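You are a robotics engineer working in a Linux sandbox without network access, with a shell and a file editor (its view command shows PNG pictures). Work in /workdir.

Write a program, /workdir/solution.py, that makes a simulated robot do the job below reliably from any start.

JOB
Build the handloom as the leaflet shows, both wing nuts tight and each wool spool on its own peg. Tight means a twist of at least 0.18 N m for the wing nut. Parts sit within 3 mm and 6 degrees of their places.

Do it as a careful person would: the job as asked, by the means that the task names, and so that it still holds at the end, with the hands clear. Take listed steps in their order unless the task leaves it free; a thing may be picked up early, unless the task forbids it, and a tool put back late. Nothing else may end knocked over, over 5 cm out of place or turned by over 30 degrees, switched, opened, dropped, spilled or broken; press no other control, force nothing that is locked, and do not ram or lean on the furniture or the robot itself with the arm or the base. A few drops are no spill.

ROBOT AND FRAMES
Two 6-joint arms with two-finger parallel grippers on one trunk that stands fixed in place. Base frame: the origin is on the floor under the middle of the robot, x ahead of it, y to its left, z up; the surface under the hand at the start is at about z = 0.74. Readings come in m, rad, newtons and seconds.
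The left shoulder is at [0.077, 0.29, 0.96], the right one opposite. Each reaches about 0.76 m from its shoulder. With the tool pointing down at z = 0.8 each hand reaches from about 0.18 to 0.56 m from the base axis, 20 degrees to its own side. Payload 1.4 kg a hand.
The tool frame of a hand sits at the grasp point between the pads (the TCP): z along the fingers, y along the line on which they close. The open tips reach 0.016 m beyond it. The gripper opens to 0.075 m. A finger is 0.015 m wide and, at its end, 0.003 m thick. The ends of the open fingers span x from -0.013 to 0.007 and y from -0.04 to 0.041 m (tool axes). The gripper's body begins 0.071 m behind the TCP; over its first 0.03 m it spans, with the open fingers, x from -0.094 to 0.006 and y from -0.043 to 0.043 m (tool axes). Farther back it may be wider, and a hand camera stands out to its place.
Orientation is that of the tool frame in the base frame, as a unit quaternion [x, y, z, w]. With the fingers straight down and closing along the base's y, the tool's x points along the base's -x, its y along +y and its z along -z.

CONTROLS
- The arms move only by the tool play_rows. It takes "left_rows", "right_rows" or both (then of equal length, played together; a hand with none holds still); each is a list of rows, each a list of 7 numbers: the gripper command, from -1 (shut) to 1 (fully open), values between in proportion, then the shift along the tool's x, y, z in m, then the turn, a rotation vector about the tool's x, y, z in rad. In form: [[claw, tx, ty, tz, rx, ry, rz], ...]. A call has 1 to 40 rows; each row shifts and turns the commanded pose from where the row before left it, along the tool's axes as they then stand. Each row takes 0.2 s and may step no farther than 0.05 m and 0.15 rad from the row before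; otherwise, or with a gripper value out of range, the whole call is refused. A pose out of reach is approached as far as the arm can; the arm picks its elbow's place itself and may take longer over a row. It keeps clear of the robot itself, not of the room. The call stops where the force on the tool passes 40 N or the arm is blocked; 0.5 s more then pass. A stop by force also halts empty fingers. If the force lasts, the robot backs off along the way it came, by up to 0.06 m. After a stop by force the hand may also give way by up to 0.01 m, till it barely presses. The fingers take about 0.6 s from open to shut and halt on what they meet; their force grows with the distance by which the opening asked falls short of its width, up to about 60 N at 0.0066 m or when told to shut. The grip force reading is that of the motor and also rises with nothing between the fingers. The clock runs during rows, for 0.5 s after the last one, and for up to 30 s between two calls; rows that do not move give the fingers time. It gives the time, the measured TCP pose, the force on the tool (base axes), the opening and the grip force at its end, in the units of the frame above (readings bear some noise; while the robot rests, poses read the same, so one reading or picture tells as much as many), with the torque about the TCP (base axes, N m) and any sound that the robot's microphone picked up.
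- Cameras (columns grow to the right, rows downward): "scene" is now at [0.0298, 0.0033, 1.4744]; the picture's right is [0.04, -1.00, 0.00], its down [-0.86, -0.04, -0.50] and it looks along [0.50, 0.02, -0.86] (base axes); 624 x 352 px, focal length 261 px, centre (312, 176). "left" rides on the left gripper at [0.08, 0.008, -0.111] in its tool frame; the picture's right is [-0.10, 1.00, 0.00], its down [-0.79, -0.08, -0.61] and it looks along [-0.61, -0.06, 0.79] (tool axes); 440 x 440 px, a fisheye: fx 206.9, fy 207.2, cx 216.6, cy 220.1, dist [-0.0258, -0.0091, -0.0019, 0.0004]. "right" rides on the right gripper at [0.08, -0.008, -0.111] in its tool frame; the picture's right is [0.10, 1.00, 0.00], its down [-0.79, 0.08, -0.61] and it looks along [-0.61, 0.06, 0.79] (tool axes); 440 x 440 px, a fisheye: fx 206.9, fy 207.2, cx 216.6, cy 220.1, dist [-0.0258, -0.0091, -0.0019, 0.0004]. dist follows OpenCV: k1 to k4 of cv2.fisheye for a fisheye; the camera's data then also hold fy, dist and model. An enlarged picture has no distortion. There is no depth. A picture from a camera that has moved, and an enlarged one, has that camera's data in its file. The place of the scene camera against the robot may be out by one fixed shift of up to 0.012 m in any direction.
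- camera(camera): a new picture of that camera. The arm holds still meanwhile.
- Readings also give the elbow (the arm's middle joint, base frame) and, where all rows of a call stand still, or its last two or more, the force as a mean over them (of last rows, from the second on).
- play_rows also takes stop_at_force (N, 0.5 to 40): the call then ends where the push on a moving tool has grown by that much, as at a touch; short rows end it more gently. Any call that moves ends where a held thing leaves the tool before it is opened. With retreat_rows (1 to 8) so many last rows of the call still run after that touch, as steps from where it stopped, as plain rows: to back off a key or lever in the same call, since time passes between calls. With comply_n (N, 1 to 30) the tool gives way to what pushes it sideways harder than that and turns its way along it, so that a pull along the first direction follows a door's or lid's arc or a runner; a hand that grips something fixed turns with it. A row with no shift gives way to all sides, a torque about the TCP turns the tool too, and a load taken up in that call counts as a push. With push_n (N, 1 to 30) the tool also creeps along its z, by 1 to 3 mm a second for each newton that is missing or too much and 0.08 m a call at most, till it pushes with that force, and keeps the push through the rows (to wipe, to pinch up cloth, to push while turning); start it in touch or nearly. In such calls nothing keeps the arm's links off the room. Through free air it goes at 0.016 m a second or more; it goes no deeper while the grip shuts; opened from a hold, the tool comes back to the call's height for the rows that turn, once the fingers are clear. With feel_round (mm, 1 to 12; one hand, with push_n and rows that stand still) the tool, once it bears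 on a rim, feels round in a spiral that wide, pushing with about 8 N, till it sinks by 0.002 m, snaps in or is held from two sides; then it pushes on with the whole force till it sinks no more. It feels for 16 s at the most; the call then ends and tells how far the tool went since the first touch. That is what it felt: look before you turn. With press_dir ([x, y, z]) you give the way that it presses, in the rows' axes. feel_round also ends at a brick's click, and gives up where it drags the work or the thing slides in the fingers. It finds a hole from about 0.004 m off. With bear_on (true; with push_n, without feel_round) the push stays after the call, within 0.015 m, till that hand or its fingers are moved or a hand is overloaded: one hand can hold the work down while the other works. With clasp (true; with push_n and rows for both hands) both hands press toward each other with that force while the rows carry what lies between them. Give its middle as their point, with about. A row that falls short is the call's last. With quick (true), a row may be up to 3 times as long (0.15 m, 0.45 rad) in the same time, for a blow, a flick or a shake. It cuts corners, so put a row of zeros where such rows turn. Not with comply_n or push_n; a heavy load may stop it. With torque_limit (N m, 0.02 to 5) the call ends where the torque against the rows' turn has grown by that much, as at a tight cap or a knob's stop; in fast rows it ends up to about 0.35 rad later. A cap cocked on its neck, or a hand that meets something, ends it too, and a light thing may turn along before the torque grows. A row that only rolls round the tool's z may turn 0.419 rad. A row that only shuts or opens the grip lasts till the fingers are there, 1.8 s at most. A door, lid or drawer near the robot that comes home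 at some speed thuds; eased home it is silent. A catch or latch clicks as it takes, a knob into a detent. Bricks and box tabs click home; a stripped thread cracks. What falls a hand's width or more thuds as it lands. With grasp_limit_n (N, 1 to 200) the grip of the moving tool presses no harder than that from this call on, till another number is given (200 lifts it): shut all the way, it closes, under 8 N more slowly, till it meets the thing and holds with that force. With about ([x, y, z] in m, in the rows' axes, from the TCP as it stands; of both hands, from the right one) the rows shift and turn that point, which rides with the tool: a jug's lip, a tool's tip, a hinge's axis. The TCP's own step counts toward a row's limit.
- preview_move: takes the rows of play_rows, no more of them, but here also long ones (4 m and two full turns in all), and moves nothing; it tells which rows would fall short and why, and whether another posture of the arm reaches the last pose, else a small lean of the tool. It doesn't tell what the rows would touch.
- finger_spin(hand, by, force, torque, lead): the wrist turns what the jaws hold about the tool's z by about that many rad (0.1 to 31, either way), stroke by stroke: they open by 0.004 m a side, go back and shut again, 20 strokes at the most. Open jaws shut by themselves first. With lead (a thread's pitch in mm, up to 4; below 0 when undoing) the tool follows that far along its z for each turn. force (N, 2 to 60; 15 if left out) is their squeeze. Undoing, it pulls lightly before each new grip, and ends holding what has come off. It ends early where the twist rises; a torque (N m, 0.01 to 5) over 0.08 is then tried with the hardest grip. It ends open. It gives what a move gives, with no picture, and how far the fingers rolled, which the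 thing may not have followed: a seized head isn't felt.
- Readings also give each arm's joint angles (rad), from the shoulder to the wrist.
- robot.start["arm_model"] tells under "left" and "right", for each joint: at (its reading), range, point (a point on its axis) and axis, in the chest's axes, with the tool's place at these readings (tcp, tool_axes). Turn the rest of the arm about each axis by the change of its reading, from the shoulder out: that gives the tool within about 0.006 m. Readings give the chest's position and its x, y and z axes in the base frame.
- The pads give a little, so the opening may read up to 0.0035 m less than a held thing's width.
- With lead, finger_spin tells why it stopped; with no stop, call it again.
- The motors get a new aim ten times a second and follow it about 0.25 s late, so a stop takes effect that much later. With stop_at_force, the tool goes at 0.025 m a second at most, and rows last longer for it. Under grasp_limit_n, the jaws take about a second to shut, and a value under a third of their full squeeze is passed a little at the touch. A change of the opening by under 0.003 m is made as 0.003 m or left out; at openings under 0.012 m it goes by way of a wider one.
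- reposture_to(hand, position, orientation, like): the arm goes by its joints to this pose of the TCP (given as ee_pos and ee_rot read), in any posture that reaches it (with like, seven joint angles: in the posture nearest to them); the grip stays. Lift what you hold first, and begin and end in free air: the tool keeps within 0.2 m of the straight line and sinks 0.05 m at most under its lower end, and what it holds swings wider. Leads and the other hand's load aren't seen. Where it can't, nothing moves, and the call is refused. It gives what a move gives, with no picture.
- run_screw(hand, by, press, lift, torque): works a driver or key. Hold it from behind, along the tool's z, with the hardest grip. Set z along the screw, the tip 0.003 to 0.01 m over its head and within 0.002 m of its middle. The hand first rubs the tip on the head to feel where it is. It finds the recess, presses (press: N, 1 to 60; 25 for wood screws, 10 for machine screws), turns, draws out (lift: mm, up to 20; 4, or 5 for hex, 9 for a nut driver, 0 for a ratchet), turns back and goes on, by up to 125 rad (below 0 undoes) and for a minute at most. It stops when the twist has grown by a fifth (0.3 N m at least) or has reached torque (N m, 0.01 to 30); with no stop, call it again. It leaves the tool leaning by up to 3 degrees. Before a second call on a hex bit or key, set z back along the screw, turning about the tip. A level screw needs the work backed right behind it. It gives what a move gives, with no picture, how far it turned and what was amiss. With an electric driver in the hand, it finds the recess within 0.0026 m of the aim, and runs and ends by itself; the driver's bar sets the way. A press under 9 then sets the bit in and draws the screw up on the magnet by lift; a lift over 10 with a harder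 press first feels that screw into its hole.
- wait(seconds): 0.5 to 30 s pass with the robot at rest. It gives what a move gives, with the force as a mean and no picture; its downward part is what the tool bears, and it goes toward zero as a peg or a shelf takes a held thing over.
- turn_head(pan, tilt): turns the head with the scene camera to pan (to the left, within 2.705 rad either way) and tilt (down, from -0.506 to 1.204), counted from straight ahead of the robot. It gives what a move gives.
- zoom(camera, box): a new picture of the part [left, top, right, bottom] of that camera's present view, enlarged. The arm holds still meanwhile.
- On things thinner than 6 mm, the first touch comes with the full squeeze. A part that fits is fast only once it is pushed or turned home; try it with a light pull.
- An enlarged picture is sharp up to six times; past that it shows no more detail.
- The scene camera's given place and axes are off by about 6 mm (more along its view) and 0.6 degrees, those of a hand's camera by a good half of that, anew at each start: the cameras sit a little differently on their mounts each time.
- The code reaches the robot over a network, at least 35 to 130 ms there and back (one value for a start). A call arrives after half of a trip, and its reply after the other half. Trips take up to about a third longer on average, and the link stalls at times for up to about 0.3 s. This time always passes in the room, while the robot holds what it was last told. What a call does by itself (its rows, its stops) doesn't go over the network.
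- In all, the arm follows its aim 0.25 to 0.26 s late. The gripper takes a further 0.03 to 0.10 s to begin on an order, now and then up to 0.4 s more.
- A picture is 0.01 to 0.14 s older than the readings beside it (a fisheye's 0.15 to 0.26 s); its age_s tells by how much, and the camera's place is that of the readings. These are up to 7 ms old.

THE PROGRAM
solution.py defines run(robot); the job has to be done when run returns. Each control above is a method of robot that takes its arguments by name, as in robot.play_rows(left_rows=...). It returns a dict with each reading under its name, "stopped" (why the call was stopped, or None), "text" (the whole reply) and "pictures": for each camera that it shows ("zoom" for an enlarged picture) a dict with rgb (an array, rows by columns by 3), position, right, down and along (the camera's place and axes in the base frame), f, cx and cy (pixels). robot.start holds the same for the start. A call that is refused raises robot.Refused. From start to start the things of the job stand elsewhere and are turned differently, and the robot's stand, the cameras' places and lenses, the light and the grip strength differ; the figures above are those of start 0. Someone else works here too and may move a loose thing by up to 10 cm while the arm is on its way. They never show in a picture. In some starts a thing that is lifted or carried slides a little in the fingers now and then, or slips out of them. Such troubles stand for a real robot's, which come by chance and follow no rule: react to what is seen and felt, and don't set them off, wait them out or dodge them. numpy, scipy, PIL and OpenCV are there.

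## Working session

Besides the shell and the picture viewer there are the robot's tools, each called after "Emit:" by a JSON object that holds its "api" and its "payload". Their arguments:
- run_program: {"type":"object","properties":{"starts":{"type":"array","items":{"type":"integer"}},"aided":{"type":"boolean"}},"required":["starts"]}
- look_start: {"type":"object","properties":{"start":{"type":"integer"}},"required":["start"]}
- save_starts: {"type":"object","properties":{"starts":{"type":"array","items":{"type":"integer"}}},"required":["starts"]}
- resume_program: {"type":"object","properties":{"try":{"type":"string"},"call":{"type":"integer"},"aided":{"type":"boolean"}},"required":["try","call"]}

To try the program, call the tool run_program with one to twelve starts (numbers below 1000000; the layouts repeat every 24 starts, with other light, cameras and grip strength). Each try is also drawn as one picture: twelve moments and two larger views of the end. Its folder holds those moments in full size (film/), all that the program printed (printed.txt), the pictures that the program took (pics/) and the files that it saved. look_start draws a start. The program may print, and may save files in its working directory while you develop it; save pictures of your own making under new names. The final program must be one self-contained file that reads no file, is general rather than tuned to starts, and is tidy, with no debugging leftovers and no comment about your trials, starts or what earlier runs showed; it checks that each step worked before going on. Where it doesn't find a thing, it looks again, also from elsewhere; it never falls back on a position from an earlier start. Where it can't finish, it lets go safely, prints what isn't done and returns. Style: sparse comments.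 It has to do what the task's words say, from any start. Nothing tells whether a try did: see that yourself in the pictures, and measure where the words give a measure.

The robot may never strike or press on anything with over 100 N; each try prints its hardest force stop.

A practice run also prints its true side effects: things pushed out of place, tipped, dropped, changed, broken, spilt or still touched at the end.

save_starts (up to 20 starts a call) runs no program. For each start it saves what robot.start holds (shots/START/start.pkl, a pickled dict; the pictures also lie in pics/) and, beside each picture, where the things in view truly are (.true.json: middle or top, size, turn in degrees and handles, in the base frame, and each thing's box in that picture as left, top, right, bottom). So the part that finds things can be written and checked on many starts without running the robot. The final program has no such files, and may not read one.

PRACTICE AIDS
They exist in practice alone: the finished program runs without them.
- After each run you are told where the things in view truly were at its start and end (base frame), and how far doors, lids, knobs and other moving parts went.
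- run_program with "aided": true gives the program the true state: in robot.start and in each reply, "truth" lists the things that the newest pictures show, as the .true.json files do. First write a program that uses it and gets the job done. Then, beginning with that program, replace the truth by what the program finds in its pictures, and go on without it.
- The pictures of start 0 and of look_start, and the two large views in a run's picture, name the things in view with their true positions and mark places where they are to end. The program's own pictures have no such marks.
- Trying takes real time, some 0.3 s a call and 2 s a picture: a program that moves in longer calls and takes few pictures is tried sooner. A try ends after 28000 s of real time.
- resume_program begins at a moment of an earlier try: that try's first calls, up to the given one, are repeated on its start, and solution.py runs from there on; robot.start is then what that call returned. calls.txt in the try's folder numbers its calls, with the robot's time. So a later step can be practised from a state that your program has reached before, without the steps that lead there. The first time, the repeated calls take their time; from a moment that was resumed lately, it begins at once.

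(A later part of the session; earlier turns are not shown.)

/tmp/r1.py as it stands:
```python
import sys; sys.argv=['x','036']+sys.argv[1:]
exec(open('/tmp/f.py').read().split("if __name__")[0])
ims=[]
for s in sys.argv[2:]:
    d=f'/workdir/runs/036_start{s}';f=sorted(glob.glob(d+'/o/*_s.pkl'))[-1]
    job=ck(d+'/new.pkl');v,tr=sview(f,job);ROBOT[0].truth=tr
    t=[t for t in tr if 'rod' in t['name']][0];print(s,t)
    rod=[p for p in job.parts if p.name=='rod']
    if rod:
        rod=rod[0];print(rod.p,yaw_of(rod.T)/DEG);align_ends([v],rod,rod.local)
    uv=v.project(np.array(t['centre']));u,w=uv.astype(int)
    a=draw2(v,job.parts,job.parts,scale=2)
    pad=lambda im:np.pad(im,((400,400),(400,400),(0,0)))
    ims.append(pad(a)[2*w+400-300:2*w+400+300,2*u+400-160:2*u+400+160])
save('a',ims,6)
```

```bash
cd /workdir; cat src/e_plan.py src/b_kit.py; cat hook.py; cat x/full.py x/r1.py
```

```text
# ---------------------------------------------------------------- clearance, paths and grasps

BACK_OFF, SPARE = 0.055, 0.012


def clearances(pieces, obstacles, cap):
    """Distances, up to cap, by posture, piece and obstacle."""
    out = np.full((len(pieces[0][1]), len(pieces), len(obstacles)), cap)
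    backs = inv(np.array([node.T for node in obstacles]))
    middles, halves = (np.array([getattr(node.shape, key) for node in obstacles]) for key in ("middle", "half"))
    for i, (shape, T, margin) in enumerate(pieces):
        rel = backs[:, None] @ T
        at = rel[..., :3, :3] @ shape.middle + rel[..., :3, 3] - middles[:, None]
        near = (abs(at) - abs(rel[..., :3, :3]) @ shape.half - halves[:, None]).max(-1) < cap + margin
        for j in np.flatnonzero(near.any(1)):
            for rows in np.array_split(np.flatnonzero(near[j]), near[j].sum() // 60 + 1):
                P = shape.skin @ rel[j, rows, :3, :3].swapaxes(1, 2) + rel[j, rows, None, :3, 3]
                close = (abs(P - middles[j]) < halves[j] + cap + margin).all(-1)
                d = np.full(close.shape, cap + margin)
                d[close] = obstacles[j].shape.distance(P[close])
                out[rows, i, j] = np.minimum(d.min(1) - margin, cap)
    return out


def clearance(arm, Q, obstacles, gap=None):
    pieces = arm.pieces(Q, gap or arm.gap)
    if arm.held:
        pieces.append((arm.held.shape, arm.tool_at(Q) @ arm.held.local, 0.0))
    return np.minimum(clearances(pieces, obstacles, 0.025).min((1, 2)), arm.standoff(arm.unfold(Q)[1]) + 0.007)


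def way_out(arm, q, obstacles, gap=None):
    """Postures from q straight out into air so free that the fingers can go to a new gap there."""
    ways = []
    for way in (1,) if arm.held else (0, 1):
        Q, room = arm.solve(backed(arm.tool_at(q), way, np.arange(0, 0.22, 0.005)[:, None]))
        free = [clearance(arm, Q, obstacles, g) for g in (np.linspace(arm.gap, gap, 3) if gap else [None])]
        end = np.argmax((np.min(free, 0) > 0.016) | (room < min(room[0], 0) - 0.03))
        along = free[0][:end + 1]
        ways.append((along.min() + 0.3 * along.mean() + 0.3 * np.min(free, 0)[end], [q] + list(Q[1:end + 1])))
    return max(ways, key=lambda w: w[0])[1]


def route(arm, goal, obstacles):
    """Postures from the arm's to goal with free straight ways between them."""
    ends = np.array([arm.q, goal])
    tools = arm.tool_at(ends)
    spare = clearance(arm, ends, obstacles)

    def free(Q):
        away = np.linalg.norm(arm.tool_at(Q)[:, None, :3, 3] - tools[:, :3, 3], axis=2)
        need = np.minimum(0.02, (spare - 0.3 * abs(spare) - MM + 0.12 * away).min(1))
        return clearance(arm, Q, obstacles) > need

    rng = np.random.default_rng(0)
    ladders = np.vstack([backed(T, way, np.array([[0.04], [0.09], [0.15], [0.24]])) for T in tools for way in (0, 1)])
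    for count in (0, 30, 100, 250):
        share = rng.uniform(-0.3, 1.3, (4 * count, 1)).clip(0, 1)
        T = arm.tool_at(ends[0] + share * (ends[1] - ends[0]) + rng.normal(0, count / 1000, (4 * count, 6)))
        shift = rng.normal(0, 0.02 + count / 4000, (4 * count, 3)) + rng.uniform(0, 1, (4 * count, 1)) * [-0.04, 0, 0.2]
        Q, room = arm.solve(np.vstack([ladders, pose(shift) @ T]))
        Q = np.vstack([Q[room > 0][:count + 16], arm.joints(arm.home)[0]])
        Q = np.vstack([ends, Q[free(Q)]])
        low = np.maximum(1.02 - arm.tool_at(Q)[:, 2, 3], 0)
        length = np.linalg.norm((Q[:, None] - Q) * [1, 1, 1, 0.6, 0.5, 0.3], axis=2) + 0.08
        cost = length * (1 + (count > 0) * 8 * (low[:, None] + low))
        checked = set()
        for _ in range(60 + count):
            total, before = dijkstra(cost, indices=1, return_predecessors=True)
            if not np.isfinite(total[0]):
                break
            path = [0]
            while path[-1] != 1:
                path.append(before[path[-1]])
            for a, b in zip(path, path[1:]):
                leg = np.linspace(Q[a], Q[b], int(length[a, b] / 0.025) + 2)[1:-1]
                if (a, b) not in checked and not free(leg).all():
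                    cost[a, b] = cost[b, a] = np.inf
                    break
                checked.add((a, b))
            else:
                return Q[path]
    raise Setback("no free way for the %s arm" % arm.side)


def backed(T, way, distance):
    """Tool poses drawn back along the fingers (way 0), upward (1) or between the two."""
    d = way * EZ - (1 - way) * T[..., :3, 2]
    return pose(d / np.linalg.norm(d, axis=-1, keepdims=True) * distance) @ T


class Grasps:
    """Tool poses in a part's frame, before and after the pads have squared it, with its width and a cost."""

    def __init__(self, shape, T, width, cost, square=None, gap=None):
        self.shape, self.T, self.width, self.cost = shape, T, width, cost
        self.square, self.gap = (T, width + SPARE) if square is None else (square, gap)

    def only(self, rows):
        return Grasps(self.shape, self.T[rows], self.width[rows], self.cost[rows], self.square[rows], self.gap[rows])

    def squared(self):
        return Grasps(self.shape, self.square, self.width, self.cost)

    def askew(self, tip, twist):
        """The same grasps with the hand tipped and twisted either way about the pads."""
        across = np.cross(EZ, self.T[:, :3, 1])
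        turns = [across * a + EZ * b for a, b in itertools.product({tip, -tip}, {twist, -twist})]
        T = np.vstack([moved(self.T @ pose(PAD), np.c_[0 * turn, turn]) for turn in turns]) @ pose(-PAD)
        rest = self.width, self.cost + 10 * tip + 12 * twist ** 2, self.T, self.gap + 0.012 * max(tip, twist)
        return Grasps(self.shape, T, *(np.concatenate([x] * len(turns)) for x in rest))


def rate(arm, grasps, places, height, obstacles):
    """Costs and ways in, by place and grasp, of taking or leaving a part that goes straight up or down by height."""
    tools = (places[:, None] @ grasps.T).reshape(-1, 4, 4)
    widths, gaps = np.tile(grasps.width, len(places)), np.tile(grasps.gap, len(places))

    def toll(alive, T, opening):
        cost = np.full(len(tools), np.inf)
        rows = np.flatnonzero(alive)
        if len(rows):
            Q, room = arm.solve(T[rows].reshape(-1, 4, 4), 2)
            room = room.reshape(len(rows), -1).min(1)
            Q, rows, room = Q.reshape(len(rows), -1, 6)[room > 0], rows[room > 0], room[room > 0]
        if len(rows):
            d = clearances(arm.pieces(Q.reshape(-1, 6), np.repeat(opening[rows], Q.shape[1])), obstacles, 0.012)
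            d = d.reshape(len(rows), Q.shape[1], -1).min(1)
            crowd = ((1 - d / 0.012) ** 4).sum(1)
            cost[rows] = np.where(d.min(1) > 1.2 * MM, 2 * np.maximum(1 - room / 0.3, 0) ** 2 + 2 * crowd, np.inf)
        return cost

    def backing(T, way):
        return np.stack([backed(T, way, BACK_OFF * k) for k in (0, 0.3, 0.65, 1)], 1)

    def fouls(way):
        """Whether the open hand meets the part itself; one that lies is only approached along the fingers."""
        pieces = arm.hand_pieces(backing(grasps.T, way).reshape(-1, 4, 4), np.repeat(grasps.gap, 4))
        d = clearances(pieces, [Node("part", np.eye(4), grasps.shape)], 0.002)
        return ((d.reshape(len(grasps.T), -1).min(1) < 1.2 * MM) | (way * (places[:, 2, 2, None] < 0.5) > 0)).ravel()

    rises = np.linspace(0, height, int(height / 0.02) + 2)
    alive = (tools[:, 2, 2] < -0.2) & (abs(tools[:, 2, 1]) < 0.75)
    alive &= (arm.joints(tools)[1] > -0.15) & (arm.joints(raised(tools, height))[1] > -0.15)
    alive = np.isfinite(toll(alive, tools[:, None], gaps))
    shut = toll(alive, raised(tools[:, None], rises), widths)
    ways = np.array([toll(np.isfinite(shut) & ~fouls(way), backing(tools, way), gaps) + 0.1 * way for way in (0, 1)])
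    return ((shut + ways.min(0)) / 2).reshape(len(places), -1), ways.argmin(0).reshape(len(places), -1)


# ---------------------------------------------------------------- the kit
# Each part's frame has z up and x away from the robot, as it stands in the finished loom.

TABLE, FLOOR = 0.74, 0.746
POSTS, PEGS = (-100, 100), (-99, -33, 33, 99)


def kit_shapes():
    def section(side, z0, z1):
        return squares((side, z0), (side, z1 - 1.5), (side - 2.1, z1))

    def prong(back, face):
        bevel = face + 1.6 * np.sign(back - face)
        return np.vstack([box(back, face, -8, 8, 7.4, 18.1), box(back, bevel, -8, 8, 7.4, 20.7)])

    def bar(half):
        return lathe([(4.7, -half), (4.7, half)], n=16)

    a = np.arange(16) * np.pi / 8
    oval = np.c_[9 * np.cos(a), 5.25 * np.sin(a)] @ rot(EZ * 54 * DEG)[:2, :2].T + [13.2, 10.7]
    wing = np.vstack([np.c_[oval[:, 0], np.full(16, y), oval[:, 1]] for y in (-1.8, 1.8)])
    slope = rot(EY * 30 * DEG)
    return {
        "base": Shape(pierced(-75, 75, -135, 135, 0, 25.7, 40, POSTS, 16.8)
                      + [lathe([(3.9, 25.7), (3.9, 54.5), (2.6, 55.8)], -46.1, y) for y in PEGS]),
        "post": Shape([squares((13.8, 0), (15.8, 1.5), (15.8, 19.6)), section(25.7, 19.6, 33.7), section(21, 33.7, 104),
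                       section(15.7, 104, 168), lathe([(3.9, 168), (3.9, 196.8), (3, 198)])], step=1, skin=4),
        "lower beam": Shape(pierced(-17, 17, -125, 125, 0, 21.7, 0, POSTS, 22.6), skin=6),
        "top beam": Shape([box(-17, 17, -125, 125, 0, 15.8)], [(0, y, 15.8, 5.1) for y in POSTS], skin=6),
        "bracket": Shape(pierced(-15.9, 15.9, -15.9, 15.9, 0, 15.6, 0, (0,), 16.8)
                         + [box(-50, -15.9, -8, 8, 0, 7.4), prong(-22.2, -27.3), prong(-50, -43.3)], step=1, skin=4),
        "rod": Shape([lathe([(6, -125), (7, -124), (7, 124), (6, 125)])[:, [1, 2, 0]]], skin=5),
        "spool": Shape([lathe([(14.3, 1.9), (18.6, 8), (18.6, 42), (14.3, 48.1)], n=32),
                        lathe([(14, 0), (14, 50)], n=32)], [(0, 0, 48.9, 4.6)], step=1, skin=5),
        "nut": Shape([lathe([(8.6, 0), (8.6, 10.7)]), wing, wing * [-1, 1, 1]], [(0, 0, 10.7, 4.3)], step=1, skin=3),
        "racks": Shape([box(25.2, 144.9, -222, -178.1, 6, 26.4)]
                       + [box(28, 139.6, y - 4.8, y + 4.8, 6, 13.5) for y in (-75, 75)]
                       + [box(x - 4.7, x + 4.7, -333, -307, 6, 15.3) for x in (-75.5, 75.5)], step=2),
        "tray": Shape([bar(335)[:, [0, 2, 1]] + [x, 0, 9.1] for x in (-170.8, 170.8)]
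                      + [bar(140)[:, [2, 0, 1]] + [0, y, 9.1] for y in (-366, 366)], step=5,
                      hidden=[lathe([(4.7, 0), (4.7, 13.8)], x * (140 + 31 * np.cos(t)), y * (335 + 31 * np.sin(t)), 8)
                              for x in (-1, 1) for y in (-1, 1) for t in np.arange(1, 5) * np.pi / 10]),
        "floor": Shape([], hidden=[box(-172, 172, -367, 367, 0, 6)]),
        "leaflet": Shape([box(0, 2, -211, 211, 3, 303) @ slope.T, box(-0.6, 0, -163, -38.5, 14, 82.5) @ slope.T],
                         hidden=[np.vstack([box(20, 195, -205, 205, 0, 1), box(150, 151, -205, 205, 240, 241)])],
                         step=3),
    }


SHAPES = kit_shapes()


# ---------------------------------------------------------------- the robot's shape

def finger(side):
    def section(z, x, inner, outer, taper=0.0):
        return np.array([[6.2 - (z - 14) / 55, inner, z], [6.2 - (z - 14) / 55, outer, z],
                         [x, inner * 0.65, z], [x, outer - taper, z]]) * [1, side, 1]

    cuts = [section(14, -5.3, 0, 2.8, 1.1), section(-12.5, -29, 1.4, 7.2, 0.9), section(-28, -43, 2.7, 13.3, 0.7),
            section(-48, -66, 4, 25), section(-56, -94, 4, 29), section(-74, -94, 4, 29)]
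    pieces = [np.vstack(pair) for pair in zip(cuts, cuts[1:])]
    return (Shape(pieces[:2], step=0.7, skin=2.5, grow=0.8), Shape([], hidden=pieces[2:], skin=7, grow=2))


def hand(side):
    """The gripper's body, and its camera, which sits towards `side` of the tool's y."""
    body = [box(-94, 6, -45, 45, -91, -66), lathe([(30, -91), (30, -200)], -44, 0, 12),
            box(-95, -70, -17, 17, -121, -91)]
    cube = box(-11, 11, -11, 11, -24, -2) @ rot(EY * -38 * DEG).T + [80, 8 * side, -111]
    stalk = np.vstack([box(-20, -19, -4, 4, -130, -120), box(80, 81, 8 * side - 4, 8 * side + 4, -127, -118)])
    return Shape([], hidden=body, skin=8, grow=2), Shape([], hidden=[cube, stalk], skin=5, grow=2)


# Upper arm, forearm and wrist, from the shoulder, with the upper arm upright and the rest level.
LINKS = [Shape([], hidden=solids, skin=18, grow=10) for solids in (
    [box(-15, 55, -38, 38, 140, 300)],
    [box(-15, 70, -38, 38, 230, 355), box(60, 290, -32, 32, 294, 356)],
    [box(240, 345, -38, 38, 290, 358), box(295, 373, -33, 33, 355, 422)])]
FINGERS = {side: finger(side) for side in (1, -1)}
STAND = Shape([], hidden=[box(-300, 160, -425, 425, 700, 893)]
              + [lathe([(68, 880), (68, 1010)], 60, y, 12) for y in (-300, 300)])
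TABLETOP = Shape([], hidden=[box(150, 1000, -800, 800, 700, TABLE / MM)])

# ======================= development hooks (never in the final file)
import pickle, time, traceback, os, sys
from PIL import Image
np.set_printoptions(precision=2,suppress=True,linewidth=200)
LOG=[None];OFF=np.zeros(3)
def log(*a):
    if LOG[0] is None: LOG[0]=open('log.txt','w')
    print(ROBOT[0].calls,*[(x*1e3 if isinstance(x,(np.ndarray,np.floating)) else x) for x in a],file=LOG[0],flush=True)
ROBOT=[None]
class Proxy:
    def __init__(s,r,calls=0): s.r=r;s.start=r.start;s.Refused=r.Refused;s.calls=calls;s.truth=r.start.get('truth');s.last=None
    def __getattr__(s,k):
        if k.startswith('__'): raise AttributeError(k)
        def f(**kw):
            out=getattr(s.r,k)(**kw);s.calls+=1
            if out.get('truth'):
                s.truth=tr=out['truth']
                P=[t['centre'] for t in tr if 'post' in t['name']];R=[t['centre'] for t in tr if 'rod' in t['name']]
                if len(P)==2 and R and abs(R[0][2]-0.87)<0.006:
                    u=np.subtract(*sorted(P,key=lambda p:-p[1]));r=round(float((R[0]-np.mean(P,0))@u/norm(u))*1e3,1)
                    if r!=s.__dict__.get('rod'): s.rod=r;log('RODTRUE',r)
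            if k not in('camera','zoom'): s.last=out
            if out.get('stopped'): log('STOPPED',k,out['stopped'])
            s.text=out['text']
            for line in out['text'].split('\n'):
                if any(w in line for w in('short','reach','could')): log('TEXT',line)
                if any(w in line for w in('sound','heard','thud','click','crack')): log('SOUND',line)
            return out
        return f
def draw(view,nodes,blockers=(),scale=1.5,spacing=3):
    im=cv2.resize(view.rgb.astype(np.uint8),None,fx=scale,fy=scale,interpolation=cv2.INTER_CUBIC)
    for node,P,T,w in outline(view,nodes,blockers,spacing):
        uv=(view.project(apply(node.T,P))+0.5)*scale-0.5
        for (u,v),k in zip(uv,w): cv2.circle(im,(int(round(u*16)),int(round(v*16))),11,(0,255,0) if k==1 else (255,0,255),-1,cv2.LINE_AA,4)
    return im
def flat(o,memo):
    if isinstance(o,Proxy): return ('robot',)
    if isinstance(o,Shape):
        for k,v in SHAPES.items():
            if v is o: return ('shape',k)
    if isinstance(o,Kind): return ('kind',o.name)
    if isinstance(o,(Node,Cell,Chain,Slot,Shape,View)):
        if id(o) not in memo:
            memo[id(o)]=None;memo[id(o)]=(type(o).__name__,{k:flat(v,memo) for k,v in o.__dict__.items() if k not in('reply','rgb')})
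        return ('obj',id(o))
    if isinstance(o,(list,tuple)): return ('list',[flat(x,memo) for x in o])
    if isinstance(o,dict): return ('dict',[(flat(k,memo),flat(v,memo)) for k,v in o.items()])
    return ('val',o)
def unflat(root,memo):
    made={i:object.__new__(globals()[c]) for i,(c,_) in memo.items()}
    def u(x):
        t=x[0]
        return ROBOT[0] if t=='robot' else SHAPES[x[1]] if t=='shape' else KINDS[x[1]] if t=='kind' else made[x[1]] if t=='obj' else [u(y) for y in x[1]] if t=='list' else {u(a):u(b) for a,b in x[1]} if t=='dict' else x[1]
    for i,(c,d) in memo.items(): made[i].__dict__.update({k:u(v) for k,v in d.items()})
    return u(root)
def checkpoint(job,tag=''):
    memo={};root=flat(job,memo);pickle.dump((root,memo,ROBOT[0].calls),open('ck%d.pkl'%ROBOT[0].calls,'wb'));log('CHECKPOINT',tag)
def restore(path):
    root,memo,calls=pickle.load(open(path,'rb'));ROBOT[0].calls=calls;return unflat(root,memo)
def kind_of(n): return ([k for k in ('post','lower beam','top beam','bracket','rod','spool','nut') if k in n]+[None])[0]
def truth_pose(t):
    k=kind_of(t['name']);x,y,z=t['centre'];a=(t['yaw']+90)*DEG
    T=pose((x,y,z if k=='rod' else t['foot_top_z'][0]),yaw=a-(np.pi/2 if k=='nut' else 0))
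    return T@pose((0.017,0,0)) if k=='bracket' else T
def truth_world(job,things):
    rod=[t for t in things if 'rod' in t['name']][0];b=np.array(rod['centre'])-[0.075,-0.3195,0.015]
    job.tray.T=pose(b+[0.075,0,-0.006]);job.base.T=pose(b);job.leaflet.T=pose(b+[0.273,0,-0.006]);job.parts=[]
    for t in things:
        if kind_of(t['name']):
            p=Part(KINDS[kind_of(t['name'])],truth_pose(t));job.parts.append(p)
            if p.name=='spool': p.name=t['name'].replace(' wool','');p.colour=np.array(WOOL[p.name.split()[0]])
def truth_of(part):
    c=apply(part.T,part.shape.middle)-OFF;ts=[t for t in (ROBOT[0].truth or []) if kind_of(t['name'])==part.kind.name]
    if not ts: return 'no truth'
    t=min(ts,key=lambda t:norm(c-t['centre']));return 'est-true %s tilt %.1f/%s'%(((c-t['centre'])*1e3).round(1),tilt_of(part.T)/DEG,t['tilt'])
SAVE=dict(pics=True,raw=False)
_look=Cell.look
def dd(A,B):
    e=between(A,B);return str(np.r_[e[:3]*1e3,e[3:]/DEG].round(1))
def look(self,arm,foci=(),target=None,*a,**kw):
    t0=time.time();T0=arm.tool.T;got=[];old=arm.pictures;t1=target and target.T;h0=arm.held and arm.held.local;b0=self.base.T
    def pics(*f):
        v=old(*f);got.extend(v)
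        if SAVE['raw']:
            del arm.pictures
            os.makedirs('raw',exist_ok=True);memo={};root=flat((self,arm,[{k:(x.astype(np.uint8) if k=='rgb' else x) for k,x in w.__dict__.items() if k!='maps'} for w in got],target),memo)
            pickle.dump((root,memo),open('raw/%04d.pkl'%ROBOT[0].calls,'wb'))
        return v
    arm.pictures=pics
    oldw=self.watch;self.watch=lambda p:(got.append(Cell.watch(self,p)),got[-1])[1]
    try: return _look(self,arm,foci,target,*a,**kw)
    finally:
        self.__dict__.pop('watch',None)
        arm.__dict__.pop('pictures',None)
        if got:
            n=ROBOT[0].calls
            log('look',arm.side[0],'agree %.2f'%agreement(self.marks+self.parts),'tool',dd(T0,arm.tool.T),'base',(self.base.p-b0[:3,3])[:2],('%s %d/%.2f d%s'%(target.name,target.points,target.match,dd(t1,target.T))+truth_of(target)) if target else '',('held %d/%.2f d%s '%(arm.held.points,arm.held.match,dd(h0,arm.held.local))+truth_of(arm.held)) if arm.held else '',['%s %.2f'%(p.name,p.match) for p in self.parts+self.marks if p.points>25 and p.match<0.5] or '','%.1fs'%(time.time()-t0))
            if SAVE['pics']:
                os.makedirs('o',exist_ok=True)
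                Image.fromarray(np.hstack([cv2.copyMakeBorder(i,0,660-i.shape[0],0,0,0) for i in [draw(v,self.marks+self.parts+arm.tips,self.blockers()) for v in got[-4:]]])).save('o/%04d.jpg'%n,quality=80)
Cell.look=look
_survey=Cell.survey
def survey(self):
    v=_survey(self);os.makedirs('o',exist_ok=True)
    Image.fromarray(draw(v,self.marks+self.parts,self.marks+self.parts,scale=1)).save('o/%04d_s.jpg'%ROBOT[0].calls,quality=85)
    pickle.dump((v.rgb.astype(np.uint8),v.f,v.c,v.eye.T,ROBOT[0].truth),open('o/%04d_s.pkl'%ROBOT[0].calls,'wb'))
    ts=[t for t in ROBOT[0].truth or [] if 'base' in t['name']]
    if ts: OFF[:2]=(apply(self.base.T,self.base.shape.middle)-ts[0]['centre'])[:2];log('offset',OFF)
    return v
Cell.survey=survey
Scene.note=lambda self,*a:log(*a)
_work=Job.work_on
def work_on(self,slot):
    checkpoint(self,slot.name+' t=%.0f real=%.0f'%(ROBOT[0].last['time_s'] if ROBOT[0].last else 0,time.time()-T00));return _work(self,slot)
Job.work_on=work_on
T00=time.time()
_follow=Arm.follow
def follow(self,path,**kw):
    try: return _follow(self,path,**kw)
    finally:
        r=ROBOT[0].last
        log('  move',self.side[0],len(path),'miss',dd(self.tool_at(path[-1]),self.tool.T),'F',r.get(self.side+'_mean force',r[self.side+'_force']),'gap %.1f'%(self.gap*1e3))
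Arm.follow=follow
def begin(robot,ck=None):
    ROBOT[0]=Proxy(robot)
    if ck: return restore(ck)
    job=Job(ROBOT[0]);job.prepare();return job
def guarded(f):
    def run(robot):
        try: f(robot)
        except Exception as e:
            log(traceback.format_exc());print('EXC',repr(e))
    return run
_wo=Job.work_on
def work_on2(self,slot):
    if time.time()-T00>LIMIT_S[0]: raise RuntimeError('real time is up')
    return _wo(self,slot)
Job.work_on=work_on2;LIMIT_S=[5300]
@guarded
def run(robot):
    job=begin(robot)
    try: job.build()
    finally: print([s.name for s in job.slots if not s.done()],sum(s.setbacks for s in job.slots),ROBOT[0].calls)
LIMIT_S[0]=700
@guarded
def run(robot):
    job=begin(robot,'/workdir/runs/038_start47/new.pkl')
    for a in job.arms: a.robot=ROBOT[0]
    job.slots=job.slots[:3]
    job.stale=False
    try: job.build()
    finally: print([s.name for s in job.slots if not s.done()],sum(s.setbacks for s in job.slots),ROBOT[0].calls)
```

```bash
cd /workdir; cat src/g_survey.py; ls runs | tail -30
```

```text
# ---------------------------------------------------------------- finding things

SURE, CERTAIN = 0.63, 0.8
LEVELS = TABLE + np.array([0, 6, 13.7, 26.4, 29.5, 31.7, 35.4]) * MM


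def patch(middle, x, y, step):
    return middle + grid(span(x, step), span(y, step), [0])


def end_signs(view, rod, y, blockers):
    """For each of some places along a rod, which run outward, how plainly the view shows it ending there."""
    def mean(x, first, last):
        return np.mean([np.roll(x, -k) for k in range(first, last)], 0)

    eye = apply(inv(rod.T), view.eye.p)
    away, past = np.hypot(eye[0], eye[2]), (y - eye[1]) * np.sign(y[-1])
    P = apply(rod.T, np.outer(y, EY) + 6 * MM / away * (eye * [1, 0, 1] @ rot(np.outer([-0.5, 0, 0.5], EY)))[:, None])
    uv = view.project(P)
    seen = view.inside(uv[1], 1) & (abs(past) < 1.5 * away)
    for node in blockers:
        there = apply(inv(node.T), view.eye.p)
        if node is not rod and node.shape.distance(there[None]) > node.shape.grow:
            seen &= ~node.shape.hides(there, apply(inv(node.T), P[1]), node.shape.grow)
    shade, body = np.log(view.sample(uv) + 10).mean(0), seen & (abs(y) < 0.12)
    if body.sum() < 20:
        return 0 * y
    off = shade - np.median(shade[body], axis=0)
    like = np.exp(-off.var(1) / 0.0075 - (off.mean(1) / 0.4) ** 4)
    step = np.tanh(2 * np.linalg.norm(np.roll(shade, -2, 0) - np.roll(shade, 2, 0), axis=1))
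    in_view = (mean(seen, -4, 7) == 1) & (past > -0.1 * away)
    return step * mean(like * seen, -24, -2) * mean((1 - like) * seen, 2, 14) * in_view


def align_ends(views, rod, before, blockers):
    """A rod looks alike all along: put it where an end shows, or else as far along as it was before."""
    rod.local = rod.local @ pose((inv(rod.local) @ before)[1, 3] * EY)
    shifts = span(0.22, 0.5 * MM)
    signs = sum(end_signs(view, rod, end * (rod.shape.half[1] + shifts), blockers)[::end]
                for view in views for end in (-1, 1))
    signs = gaussian_filter1d(signs, 1.5) - np.minimum(10 * abs(shifts), 0.25)
    signs *= abs(shifts) < (0.03 if rod.parent else 0.11)
    Scene.note(None, "   ends %.2f" % signs.max(), shifts[signs.argmax()])
    if signs.max() > 0.35:
        rod.local = rod.local @ pose(shifts[signs.argmax()] * EY)


def refine(view, node, known):
    """Fit one thing to a view; gives how sure the match is."""
    family, before = [node] + [n for n in known if node in n.chain()[1:]], node.local
    fit([view], family, {node: spread(4, 0.01, 0.01, 6)}, known, (5, 4, 2, 1.5))
    if node.name == "rod":
        align_ends([view], node, before, known)
    return agreement(family)


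def search(view, node, stances, spots, cover, slack=2, wood=None):
    """Try a thing in each stance at each spot, ignoring the pixels that `cover` marks; gives the best poses, scored."""
    rest = copy.copy(view)
    rest.maps = {slack: view.edge_map(slack) * (1 - cv2.dilate(cover, np.ones((3, 3))))}
    cells = np.unique(np.floor(spots[:, :2] / 0.16), axis=0, return_inverse=True)[1].ravel()
    found = []
    for group in (spots[cells == k] for k in np.unique(cells)):
        steps = group - group.mean(0)
        for stance in stances:
            node.T = pose(group.mean(0)) @ stance
            score = sweep(rest, [node], node, np.c_[steps, 0 * steps], slack=slack, most=110)
            if wood is not None:
                inner = 0.8 * node.shape.skin[::len(node.shape.skin) // 40] + 0.2 * node.shape.middle
                uv, J = view.slope(apply(node.T, inner))
                share = view.sample(uv + np.einsum("nij,kj->kni", J, steps), wood).mean((1, 2))
                score *= np.minimum(0.3 + share, 1)
            found.append((score.max(), pose(group[score.argmax()]) @ stance))
    return sorted(found, key=lambda f: -f[0])[:8]


def bed_down(part, sight, ground):
    """Lower a long part along a line of sight, and tip it, till it rests on the things under it."""
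    inner = part.shape.skin - np.clip(part.shape.skin - part.shape.middle, -3 * MM, 3 * MM)
    P, heights = apply(part.T, part.shape.skin), TABLE + np.arange(0, 45, 0.5) * MM
    columns = (apply(part.T, inner)[:, None] * [1, 1, 0] + np.outer(heights, EZ)).reshape(-1, 3)
    filled = np.any([n.shape.distance(apply(inv(n.T), columns)) < 0 for n in ground], 0).reshape(len(P), -1)
    axis, slopes = part.T[:3, part.shape.half.argmax()], span(0.4, 0.003)
    depths = np.where(filled, heights + 0.25 * MM, TABLE).max(1) - P[:, 2]
    lifts = (depths - np.outer(slopes, (P - P.mean(0)) @ axis)).max(1)
    tipped = turned(np.cross(axis, EZ), slopes[lifts.argmin()], P.mean(0))
    part.T = pose(sight / sight[2] * lifts.min()) @ tipped @ part.T


class Scene:
    """What stands on the table."""

    def __init__(self):
        self.tray, self.base, self.leaflet = (Node(n, np.eye(4), SHAPES[n]) for n in ("tray", "base", "leaflet"))
        self.racks, self.floor = (Node(n, np.eye(4), SHAPES[n], self.tray) for n in ("racks", "floor"))
        self.table, self.marks = Node("table", np.eye(4), TABLETOP), [self.tray, self.racks, self.base]
        self.parts, self.ghosts, self.slots = [], [], leaflet_steps()
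        self.white, self.surveys = np.ones(3), 0

    def loose(self):
        return [part for part in self.parts if part.parent is None]

    def nearest_seat(self, part, slot):
        return slot.seats[np.linalg.norm(between(self.base.T @ slot.seats, part.T[None])[:, 3:], axis=1).argmin()]

    def offset(self, part, seat, keys):
        """How far the part's key points are from where they would be in a seat: sideways and upward."""
        d = apply(part.T, keys) - apply(self.base.T @ seat, keys)
        return np.linalg.norm(d[:, :2], axis=1).max(), d[:, 2].max()

    def seat(self, part, slot):
        part.T = self.base.T @ self.nearest_seat(part, slot)
        part.ride(self.base)
        part.slot, slot.part = slot, part

    def lose(self, part):
        self.parts.remove(part)
        if part.slot:
            part.slot.part = None

    def rule_out(self, part):
        """Note that a close look did not bear out a loose part's pose."""
        self.ghosts.append((part.kind, part.middle(), part.T[2, 2]))
        self.lose(part)

    def locate(self, view, node, spots, turn, step, known):
        """Keep a large thing where it still matches, else search for it."""
        was, things = node.T, known + self.marks + self.parts
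        found = [(refine(view, node, things) + 0.03 if node.p.any() else 0, node.T)]
        if found[0][0] < 0.7:
            for _, node.T in search(view, node, turned(EZ, span(turn, step) * DEG), spots, silhouette(view, known), 4):
                found.append((refine(view, node, things), node.T))
        sure, T = max(found, key=lambda f: f[0])
        self.note("   locate", node.name, "%.2f %.2f" % (found[0][0], sure), between(was, T)[:2], "%.1f" % (between(was, T)[5] / DEG))
        node.T = T if sure > 0.3 and norm(between(was, T) * [1, 1, 1, 0, 0, 0.15]) > 4 * MM else was
        if sure < 0.3:
            raise Setback("the %s is not to be seen" % node.name)

    def settle(self, view, part, known):
        """Slide a part along the line of sight onto the lowest surface where it has room; a long one may lean."""
        T, P = part.T, apply(part.T, part.shape.skin)
        middle, bottom = P.mean(0), part.corners()[:, 2].min()
        sole = ((0.7 * P + 0.3 * middle) * [1, 1, 0] + (bottom + 2.5 * MM) * EZ)[P[:, 2] < P[:, 2].min() + 1.5 * MM]
        sight = middle - view.eye.p
        ground = [self.floor, self.racks, self.base] + [n for n in self.loose() if "beam" in n.name]
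        if part.shape.radius > 0.09 and abs(T[2, part.shape.half.argmax()]) < 0.5:
            for _ in range(4):
                bed_down(part, sight, ground + [self.tray] + [n for n in self.loose() if n.name == "rod"])
                refine(view, part, known)
            return
        for level in LEVELS:
            shift = sight * (level - bottom) / sight[2]
            part.T = pose(shift) @ T
            if all(n.shape.distance(apply(inv(n.T), sole + shift)).min() > 0 for n in ground):
                break

    def guesses(self, view, part, known):
        """Batches of scored poses to try: in the racks, then in each stance on the table and on the low things."""
        yield [(0.6, self.tray.T @ pose(np.array(place) * MM, yaw=yaw * DEG)) for *place, yaw in part.kind.racks]
        rgb = cv2.blur(view.rgb, (3, 3)) / self.white
        warm = np.clip(((rgb[..., 0] - rgb[..., 2]) / (rgb.sum(2) + 0.1) - 0.02) / 0.04, 0, 1).astype(np.float32)
        cover = silhouette(view, known)
        wood = None if part.kind.name == "spool" else warm * (1 - cover)
        level = apply(self.tray.T, patch([0.1, 0, FLOOR - TABLE], 0.315, 0.63, 0.003))
        uv = view.project(level + 0.02 * EZ)
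        level = level[view.inside(uv) & (wood is None or view.sample(uv, cv2.blur(wood, (41, 41)))[:, 0] > 0.05)]
        above = np.vstack([apply(self.base.T, patch([0, 0, 0.0257], 0.075, 0.135, 0.003)),
                           apply(self.tray.T, patch([0.08, -0.04, 0.0317], 0.075, 0.18, 0.003))])
        flat = self.marks + [n for n in self.loose() if "beam" in n.name]
        explained = silhouette(view, [n for n in known if n not in flat])
        for node, P, _, _ in outline(view, flat, known, 1):
            for uv in np.rint(view.project(apply(node.T, P))).astype(int).tolist():
                cv2.circle(explained, uv, 2, 1, -1)
        for stance in part.kind.stances:
            if self.surveys > 1 or stance.upright:
                yield search(view, part, stance.headings, level, cover, wood=wood)
                yield search(view, part, stance.headings, above[view.inside(view.project(above))], explained)

    def find(self, view, kind, hands):
        """Look for one more part of a kind."""
        part, known = Part(kind, np.eye(4)), hands + self.marks + self.parts + [self.leaflet]
        best, where = 0.0, None
        for lying, batch in enumerate(self.guesses(view, part, known)):
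            for score, part.T in batch:
                if score > 0.3 and refine(view, part, known) > 0.3:
                    if lying:
                        self.settle(view, part, known)
                    sure = (3 * refine(view, part, known) + score) / 4
                    sure -= 0.1 * sum(k is kind and norm(p - part.middle()) < 6 * MM and abs(up - part.T[2, 2]) < 0.3
                                      for k, p, up in self.ghosts)
                    core = apply(part.T, 0.7 * part.shape.skin + 0.3 * part.shape.middle)
                    overlaps = [(n.shape.distance(apply(inv(n.T), core)) < 0).mean() for n in self.parts]
                    if sure > best and max(overlaps, default=0) < 0.1:
                        best, where = sure, part.T
            if best > (SURE if self.surveys < 2 or not lying else CERTAIN):
                break
        self.note("   find", kind.name, "%.2f" % best, where if where is None else (apply(where, part.shape.middle) * 1e3).round().tolist() + [round(tilt_of(where) / DEG)])
        if best > SURE:
            part.T = where
            self.parts.append(part)
        return best > SURE

    def find_missing(self, view, hands):
        for kind in KINDS.values():
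            while sum(part.kind is kind for part in self.parts) < kind.count and self.find(view, kind, hands):
                if kind.name == "spool":
                    self.parts[-1].colour = self.colour(view, self.parts[-1])
        spools = [part for part in self.parts if part.kind.name == "spool"]
        if spools:
            apart = [[norm(spool.colour - wool) for wool in WOOL.values()] for spool in spools]
            for i, k in zip(*linear_sum_assignment(apart)):
                spools[i].name = list(WOOL)[k] + " spool"

    def colour(self, view, spool):
        P = spool.shape.skin[abs(spool.shape.skin[:, 2] - 0.025) < 0.012]
        eye = apply(inv(spool.T), view.eye.p)
        P = apply(spool.T, P[P[:, :2] @ eye[:2] > 0.011 * norm(eye[:2])])
        rgb = np.median(view.sample(view.project(P)), axis=0) / self.white
        return rgb / rgb.sum()

    def update(self, view, hands):
        """Bring the model up to date from a view of the whole table."""
        first, self.surveys = not self.leaflet.p.any(), self.surveys + 1
        if not first:
            things = self.marks + [part for part in self.parts if part not in hands]
            fit([view], things, {view.eye.parent: spread(5, 8, 0.5, 0.3)}, things + hands, (6, 4, 2, 1.5))
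        self.locate(view, self.tray, patch([0.46, -0.03, TABLE], 0.16, 0.2, 0.004), 6, 1, hands)
        middle = apply(self.tray.T, [-0.075, 0, FLOOR - TABLE])
        self.locate(view, self.base, patch(middle, 0.11, 0.11, 0.004), 42, 3, hands + [self.tray])
        if first:
            flat = spread(9, 0.01, 0.01, 1)
            free = {view.eye.parent: spread(0.1, 8, 0.6, 0.01), self.tray: flat, self.base: flat}
            fit([view], self.marks, free, self.marks)
            behind = apply(self.tray.T, [0.22, 0, 0])
            self.locate(view, self.leaflet, patch(behind, 0.08, 0.1, 0.004), 20, 2, self.marks)
            beside = apply(self.tray.T, grid(span(0.15, 0.01), [-0.42, 0.42], [0]))
            self.white = np.median(view.sample(view.project(beside)), axis=0)
        for part in [part for part in self.parts if part.parent in (None, self.base)]:
            was = part.T
            refine(view, part, hands + self.marks + self.parts)
            amiss = part.points > 15 and part.match < 0.5
            self.note("   check", part.name, "%.2f %d" % (part.match, part.points), part.p - was[:3, 3])
            if part.slot:
                part.doubted, part.T = part.doubted or amiss or norm(part.p - was[:3, 3]) > 6 * MM, was
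            elif amiss:
                self.lose(part)
        self.find_missing(view, hands)
037_start41
037_start44
037_start45
038_start24
038_start25
038_start26
038_start29
038_start30
038_start33
038_start34
038_start39
038_start42
038_start43
038_start46
038_start47
039_start47
040_start47
041_start47
042_start48
042_start49
042_start50
042_start51
042_start52
042_start53
042_start54
042_start55
042_start56
042_start57
042_start58
042_start59
```

```bash
cd /workdir; for s in 49 54 58; do echo == $s; cat runs/042_start$s/printed.txt; ls runs/042_start$s; wc -l runs/042_start$s/calls.txt; done; cat /tmp/p.py; cat /tmp/creep.py
```

```text
== 49
setback with the heddle rod: the heddle rod is not in its seat
setback with the heddle rod: the rod is not where it was
setback with the heddle rod: the rod is not where it was
setback with the heddle rod: the rod is not where it was
setback with the heddle rod: no way to bring the heddle rod
setback with the heddle rod: no way to bring the heddle rod
setback with the heddle rod: no way to bring the heddle rod
setback with the heddle rod: no way to bring the heddle rod
setback with the heddle rod: no way to bring the heddle rod
setback with the heddle rod: no way to bring the heddle rod
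setback with the heddle rod: no way to bring the heddle rod
setback with the heddle rod: no way to bring the heddle rod
not done: heddle rod, top beam, left wing nut, right wing nut, red spool, blue spool, cream spool, orange spool
calls.txt
film
film.png
pics
printed.txt
solution.py
590 runs/042_start49/calls.txt
== 54
setback with the heddle rod: the heddle rod is not in its seat
setback with the heddle rod: the heddle rod is not in its seat
setback with the heddle rod: no way to bring the heddle rod
setback with the heddle rod: no way to bring the heddle rod
setback with the heddle rod: no way to bring the heddle rod
setback with the heddle rod: no way to bring the heddle rod
setback with the heddle rod: no way to bring the heddle rod
setback with the heddle rod: no way to bring the heddle rod
setback with the heddle rod: no way to bring the heddle rod
setback with the heddle rod: no way to bring the heddle rod
setback with the heddle rod: no way to bring the heddle rod
setback with the heddle rod: no way to bring the heddle rod
not done: heddle rod, top beam, left wing nut, right wing nut, red spool, blue spool, cream spool, orange spool
calls.txt
film
film.png
pics
printed.txt
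solution.py
600 runs/042_start54/calls.txt
== 58
setback with the heddle rod: the base is not to be seen
setback with the heddle rod: the heddle rod is not in its seat
the left wing nut is tight; twist read: 0.52 N m
setback with the right wing nut: the nut does not come tight
setback with the heddle rod: the heddle rod is not in its seat
the right wing nut is tight; twist read: 0.35 N m
setback with the blue spool: the right arm fell short: stopped in row 14 (right hand): the held thing left the tool; the commanded pose is now the measured one
setback with the blue spool: the blue spool is not where it was
setback with the blue spool: no room for the fingers at the blue spool
setback with the blue spool: no way to bring the blue spool
setback with the blue spool: no way to bring the blue spool
setback with the blue spool: no way to bring the blue spool
setback with the blue spool: no way to bring the blue spool
setback with the blue spool: no way to bring the blue spool
setback with the blue spool: no way to bring the blue spool
setback with the blue spool: no way to bring the blue spool
setback with the blue spool: no way to bring the blue spool
setback with the blue spool: no way to bring the blue spool
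not done: blue spool
calls.txt
film
film.png
pics
printed.txt
solution.py
1834 runs/042_start58/calls.txt
# dry planning of the whole job: no robot
from dev import *
V=len(sys.argv)<3
def mock(job):
    travel=job.travel
    def follow(a,p):
        if len(p)>3 and sys._getframe(2).f_code.co_name in('travel','withdraw'):
            d=clearance(a,np.array([a.q]+list(p)),job.obstacles(a.held))
            if d.min()<min(d[0],d[-1],0.012)-0.002 or (sys._getframe(2).f_code.co_name=='withdraw' and d[-1]<0.012): print('   tight',sys._getframe(2).f_code.co_name,job.undone()[0].name,(d*1e3).round().astype(int).tolist()[:40])
        a.update(p[-1])
    def put(arm,T): arm.update(arm.postures(T[None])[0])
    for a in job.arms:
        a.go_home=lambda a=a:setattr(a,'parked',True)
        a.follow=lambda p,a=a:follow(a,p)
        def jaws(g,a=a,**k): a.gap=min(g,.075);a.update(a.q)
        a.jaws=a.unclamp=jaws
    def take(arm,part,grasp,way):
        travel(arm,backed(part.T@grasp.T,way,BACK_OFF),grasp.gap);put(arm,part.T@grasp.T);arm.jaws(grasp.width-.0005)
        arm.source=arm.tool.T;arm.width=grasp.width;part.ride(arm.tool);part.local=inv(grasp.square);arm.held=part
    def lower(arm,seat,slot=None):
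        T=job.base.T@seat@inv(arm.held.local)
        if not arm.bound: travel(arm,raised(T,slot.top if slot else .03))
        put(arm,T);arm.bound=slot
    job.take,job.lower=take,lower;job.look=lambda *a,**k:None
    job.inspect=lambda arm,part:setattr(part,'doubted',False)
def dry(s):
    job=shot_job(s);out=[];t0=time.time()
    notes=[];job.note=lambda *a:(notes.append(a),V and Scene.note(job,*a))
    mock(job)
    def do(slot,label):
        txt=label+':';t1=time.time()
        try:
            for k in range(5):
                if slot.part: break
                job.work_on(slot) if any(map(slot.suits,job.parts)) else (_ for _ in ()).throw(Setback('missing'))
                job.work_on(slot)
            txt+='>'.join(n[2][0]+n[3]+('s'+n[8][5:] if float(n[8][5:])>1 else '')+('('+n[4]+')' if n[1]!=slot.name else '') for n in notes if n[0]=='plan')
            if not slot.part: txt+='LOOP'
            if slot.kind.name=='nut' and slot.part:
                nut=slot.part;w,_=job.wrench(nut);side,lean,h,n=job.next_stroke(nut,w,None,False);ok=np.isfinite(w)
                txt+='(t%d %s%d n%d any %d)'%([n for n in notes if n[0]=='deliver'][-1][2],'lr'[side],lean,n,ok.any((0,2)).sum()*5)
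        except Setback as e:
            txt+='FAIL '+str(e)
            for a in job.arms:
                if a.held: a.held.ride(None);a.held=None
                a.bound=None;a.update(a.joints(a.home)[0]);a.parked=True
        if not slot.part:
            ps=[p for p in job.parts if slot.suits(p)]
            if ps: ps[0].T=job.base.T@slot.seats[0];job.seat(ps[0],slot)
        if slot.part: slot.part.tight=True
        notes.clear();out.append(txt+(' %.0fs'%(time.time()-t1) if time.time()-t1>15 else ''))
    for slot in job.slots:
        if slot.name=='red spool':
            rs=job.slots[5];rod=rs.part;rod.ride(None);rod.slot=rs.part=None;rod.T=pose((0,.003,0))@rod.T;do(rs,'ROD')
        do(slot,''.join(w[:3] for w in slot.name.split()))
    print('==',s,(job.base.p[:2]*1e3).round(),'%.0f s'%(time.time()-t0),' '.join(o for o in out if V or 'FAIL' in o or 'LOOP' in o or o.endswith('s')),flush=True)
if __name__=='__main__':
    for s in map(int,sys.argv[1:]): dry(s)
import re,glob,sys,numpy as np
for d in sorted(glob.glob('/workdir/runs/%s_start*'%sys.argv[1])):
    out=[];rs=[];r=0;lean=0;F=[]
    for l in open(d+'/log.txt'):
        w=l.split()
        if len(w)<2: continue
        if w[1]=='RODTRUE': r=float(w[2])
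        rs.append(r)
        if w[1]=='heading': lean=w[4];rs=[r];F=[];hd=w[2]
        if w[1]=='move':
            m=re.search(r'F \[(.*?)\]',l);F.append([float(x) for x in m.group(1).split(',')])
        if w[1]=='stroke': out.append((w[2][0]+lean,float(w[9]),np.mean(rs),np.mean(F,0),hd))
        if w[1]=='plan' and w[2]=='right' and w[3]=='wing': break
    if out: print(d[-2:],''.join(sorted({o[0] for o in out})),' '.join('%.1f:%.1f'%(o[1],o[2]) for o in out[::2]+out[-1:]),'| F',np.mean([o[3] for o in out],0).round(1),np.median([float(o[4]) for o in out]))
```

```bash
cd /workdir; for s in 48 50 51 52 53 55 56 57 59; do echo == $s; cat runs/042_start$s/printed.txt; tail -1 runs/042_start$s/calls.txt | cut -c1-100; done
```

```text
== 48
setback with the heddle rod: the heddle rod is not in its seat
the left wing nut is tight; twist read: 0.39 N m
the right wing nut is tight; twist read: 0.36 N m
the loom is built
1362 2141.9 s zoom
== 50
setback with the right bracket: the bracket is not where it was
the left wing nut is tight; twist read: 0.34 N m
the right wing nut is tight; twist read: 0.48 N m
the loom is built
1290 2174.0 s zoom
== 51
setback with the left post: the post does not go on
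setback with the heddle rod: the heddle rod is not in its seat
the left wing nut is tight; twist read: 0.38 N m
the right wing nut is tight; twist read: 0.38 N m
the loom is built
1697 2716.9 s zoom
== 52
the left wing nut is tight; twist read: 0.40 N m
the right wing nut is tight; twist read: 0.36 N m
the loom is built
1472 2322.4 s zoom
== 53
setback with the heddle rod: the heddle rod is not in its seat
the left wing nut is tight; twist read: 0.34 N m
the right wing nut is tight; twist read: 0.44 N m
setback with the heddle rod: the heddle rod is not in its seat
setback with the red spool: the left arm fell short: stopped in row 11 (left hand): the held thing left the tool; the commanded pose is now the measured one
the loom is built
1393 2215.9 s zoom
== 55
the left wing nut is tight; twist read: 0.40 N m
the right wing nut is tight; twist read: 0.37 N m
the loom is built
1522 2494.8 s zoom
== 56
setback with the heddle rod: the heddle rod is not in its seat
the left wing nut is tight; twist read: 0.37 N m
the right wing nut is tight; twist read: 0.36 N m
the loom is built
1376 2204.8 s zoom
== 57
setback with the right bracket: something has been moved
setback with the heddle rod: the heddle rod is not in its seat
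the left wing nut is tight; twist read: 0.43 N m
the right wing nut is tight; twist read: 0.34 N m
the loom is built
1335 2162.7 s zoom
== 59
setback with the heddle rod: the heddle rod is not in its seat
the left wing nut is tight; twist read: 0.35 N m
the right wing nut is tight; twist read: 0.33 N m
the loom is built
1474 2189.7 s zoom
```

```bash
cd /workdir; awk '{printf "%s %s %s %s| ", $1,$2,$4,substr($5,1,12)}' runs/042_start49/calls.txt | tr '|' '\n' | sed -n '440,590p' | tr '\n' '|' | cut -c1-5000; echo; ls runs/042_start49/pics | tail -60 | tr '\n' ' '; ls runs/042_start49/pics | wc -l; sed -n 500,505p runs/042_start49/calls.txt | cut -c1-300
```

```text
 440 687.7 camera | 441 687.8 zoom | 442 687.9 zoom | 443 688.0 zoom | 444 691.9 play_rows | 445 691.9 camera | 446 692.0 zoom | 447 692.1 zoom | 448 692.2 zoom | 449 696.6 play_rows | 450 696.7 camera | 451 696.8 zoom | 452 696.8 zoom | 453 696.9 zoom | 454 701.1 play_rows | 455 701.2 camera | 456 701.3 zoom | 457 701.4 zoom | 458 701.5 zoom | 459 704.4 play_rows | 460 704.5 camera | 461 704.6 zoom | 462 704.6 zoom | 463 704.7 zoom | 464 707.7 play_rows | 465 707.8 camera | 466 707.9 zoom | 467 707.9 zoom | 468 708.0 zoom | 469 709.3 camera | 470 709.4 zoom | 471 709.4 zoom | 472 709.5 zoom | 473 713.2 play_rows | 474 713.2 camera | 475 713.3 zoom | 476 713.4 zoom | 477 713.5 zoom | 478 714.8 camera | 479 714.9 zoom | 480 715.0 zoom | 481 715.0 zoom | 482 717.1 play_rows | 483 718.3 play_rows | 484 721.5 play_rows | 485 726.4 play_rows | 486 726.4 camera | 487 726.5 zoom | 488 726.6 zoom | 489 734.8 play_rows | 490 735.6 reposture_to | 491 735.7 camera | 492 735.7 zoom | 493 735.8 zoom | 494 735.9 zoom | 495 736.0 zoom | 496 736.1 zoom | 497 736.1 zoom | 498 741.0 play_rows | 499 749.5 play_rows | 500 749.5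 camera | 501 749.6 zoom | 502 749.7 zoom | 503 764.9 play_rows | 504 765.7 reposture_to | 505 765.8 camera | 506 765.9 zoom | 507 766.0 zoom | 508 766.0 zoom | 509 766.1 zoom | 510 766.2 zoom | 511 766.3 zoom | 512 769.8 play_rows | 513 776.1 play_rows | 514 776.2 camera | 515 776.3 zoom | 516 776.3 zoom | 517 787.4 play_rows | 518 788.2 reposture_to | 519 788.2 camera | 520 788.3 zoom | 521 788.4 zoom | 522 788.5 zoom | 523 788.5 zoom | 524 788.6 zoom | 525 788.7 zoom | 526 806.8 play_rows | 527 815.5 play_rows | 528 816.7 play_rows | 529 816.8 camera | 530 816.9 zoom | 531 817.0 zoom | 532 834.1 play_rows | 533 834.9 play_rows | 534 835.7 reposture_to | 535 835.8 camera | 536 835.9 zoom | 537 836.0 zoom | 538 836.0 zoom | 539 836.1 zoom | 540 836.2 zoom | 541 836.3 zoom | 542 866.4 camera | 543 866.5 zoom | 544 866.5 zoom | 545 866.6 zoom | 546 866.7 zoom | 547 866.8 zoom | 548 866.9 zoom | 549 896.9 camera | 550 897.0 zoom | 551 897.1 zoom | 552 897.2 zoom | 553 897.3 zoom | 554 897.3 zoom | 555 897.4 zoom | 556 927.5 camera | 557 927.6 zoom | 558 927.7 zoom | 559 927.7 zoom | 560 927.8 zoom | 561 927.9 zoom | 562 928.0 zoom | 563 958.1 camera | 564 958.1 zoom | 565 958.2 zoom | 566 958.3 zoom | 567 958.4 zoom | 568 958.5 zoom | 569 958.5 zoom | 570 988.6 camera | 571 988.7 zoom | 572 988.8 zoom | 573 988.9 zoom | 574 989.0 zoom | 575 989.0 zoom | 576 989.1 zoom | 577 1019.2 camera | 578 1019.3 zoom | 579 1019.4 zoom | 580 1019.4 zoom | 581 1019.5 zoom | 582 1019.6 zoom | 583 1019.7 zoom | 584 1049.7 camera | 585 1049.8 zoom | 586 1049.9 zoom | 587 1050.0 zoom | 588 1050.1 zoom | 589 1050.1 zoom | 590 1050.2 zoom |

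605_zoom.json 605_zoom.png 606_zoom.json 606_zoom.png 607_scene.json 607_scene.png 608_zoom.json 608_zoom.png 609_zoom.json 609_zoom.png 610_zoom.json 610_zoom.png 611_zoom.json 611_zoom.png 612_zoom.json 612_zoom.png 613_zoom.json 613_zoom.png 614_scene.json 614_scene.png 615_zoom.json 615_zoom.png 616_zoom.json 616_zoom.png 617_zoom.json 617_zoom.png 618_zoom.json 618_zoom.png 619_zoom.json 619_zoom.png 620_zoom.json 620_zoom.png 621_scene.json 621_scene.png 622_zoom.json 622_zoom.png 623_zoom.json 623_zoom.png 624_zoom.json 624_zoom.png 625_zoom.json 625_zoom.png 626_zoom.json 626_zoom.png 627_zoom.json 627_zoom.png 628_scene.json 628_scene.png 629_zoom.json 629_zoom.png 630_zoom.json 630_zoom.png 631_zoom.json 631_zoom.png 632_zoom.json 632_zoom.png 633_zoom.json 633_zoom.png 634_zoom.json 634_zoom.png 808
500 749.5 s camera
501 749.6 s zoom
502 749.7 s zoom
503 764.9 s play_rows
504 765.7 s reposture_to
505 765.8 s camera
```

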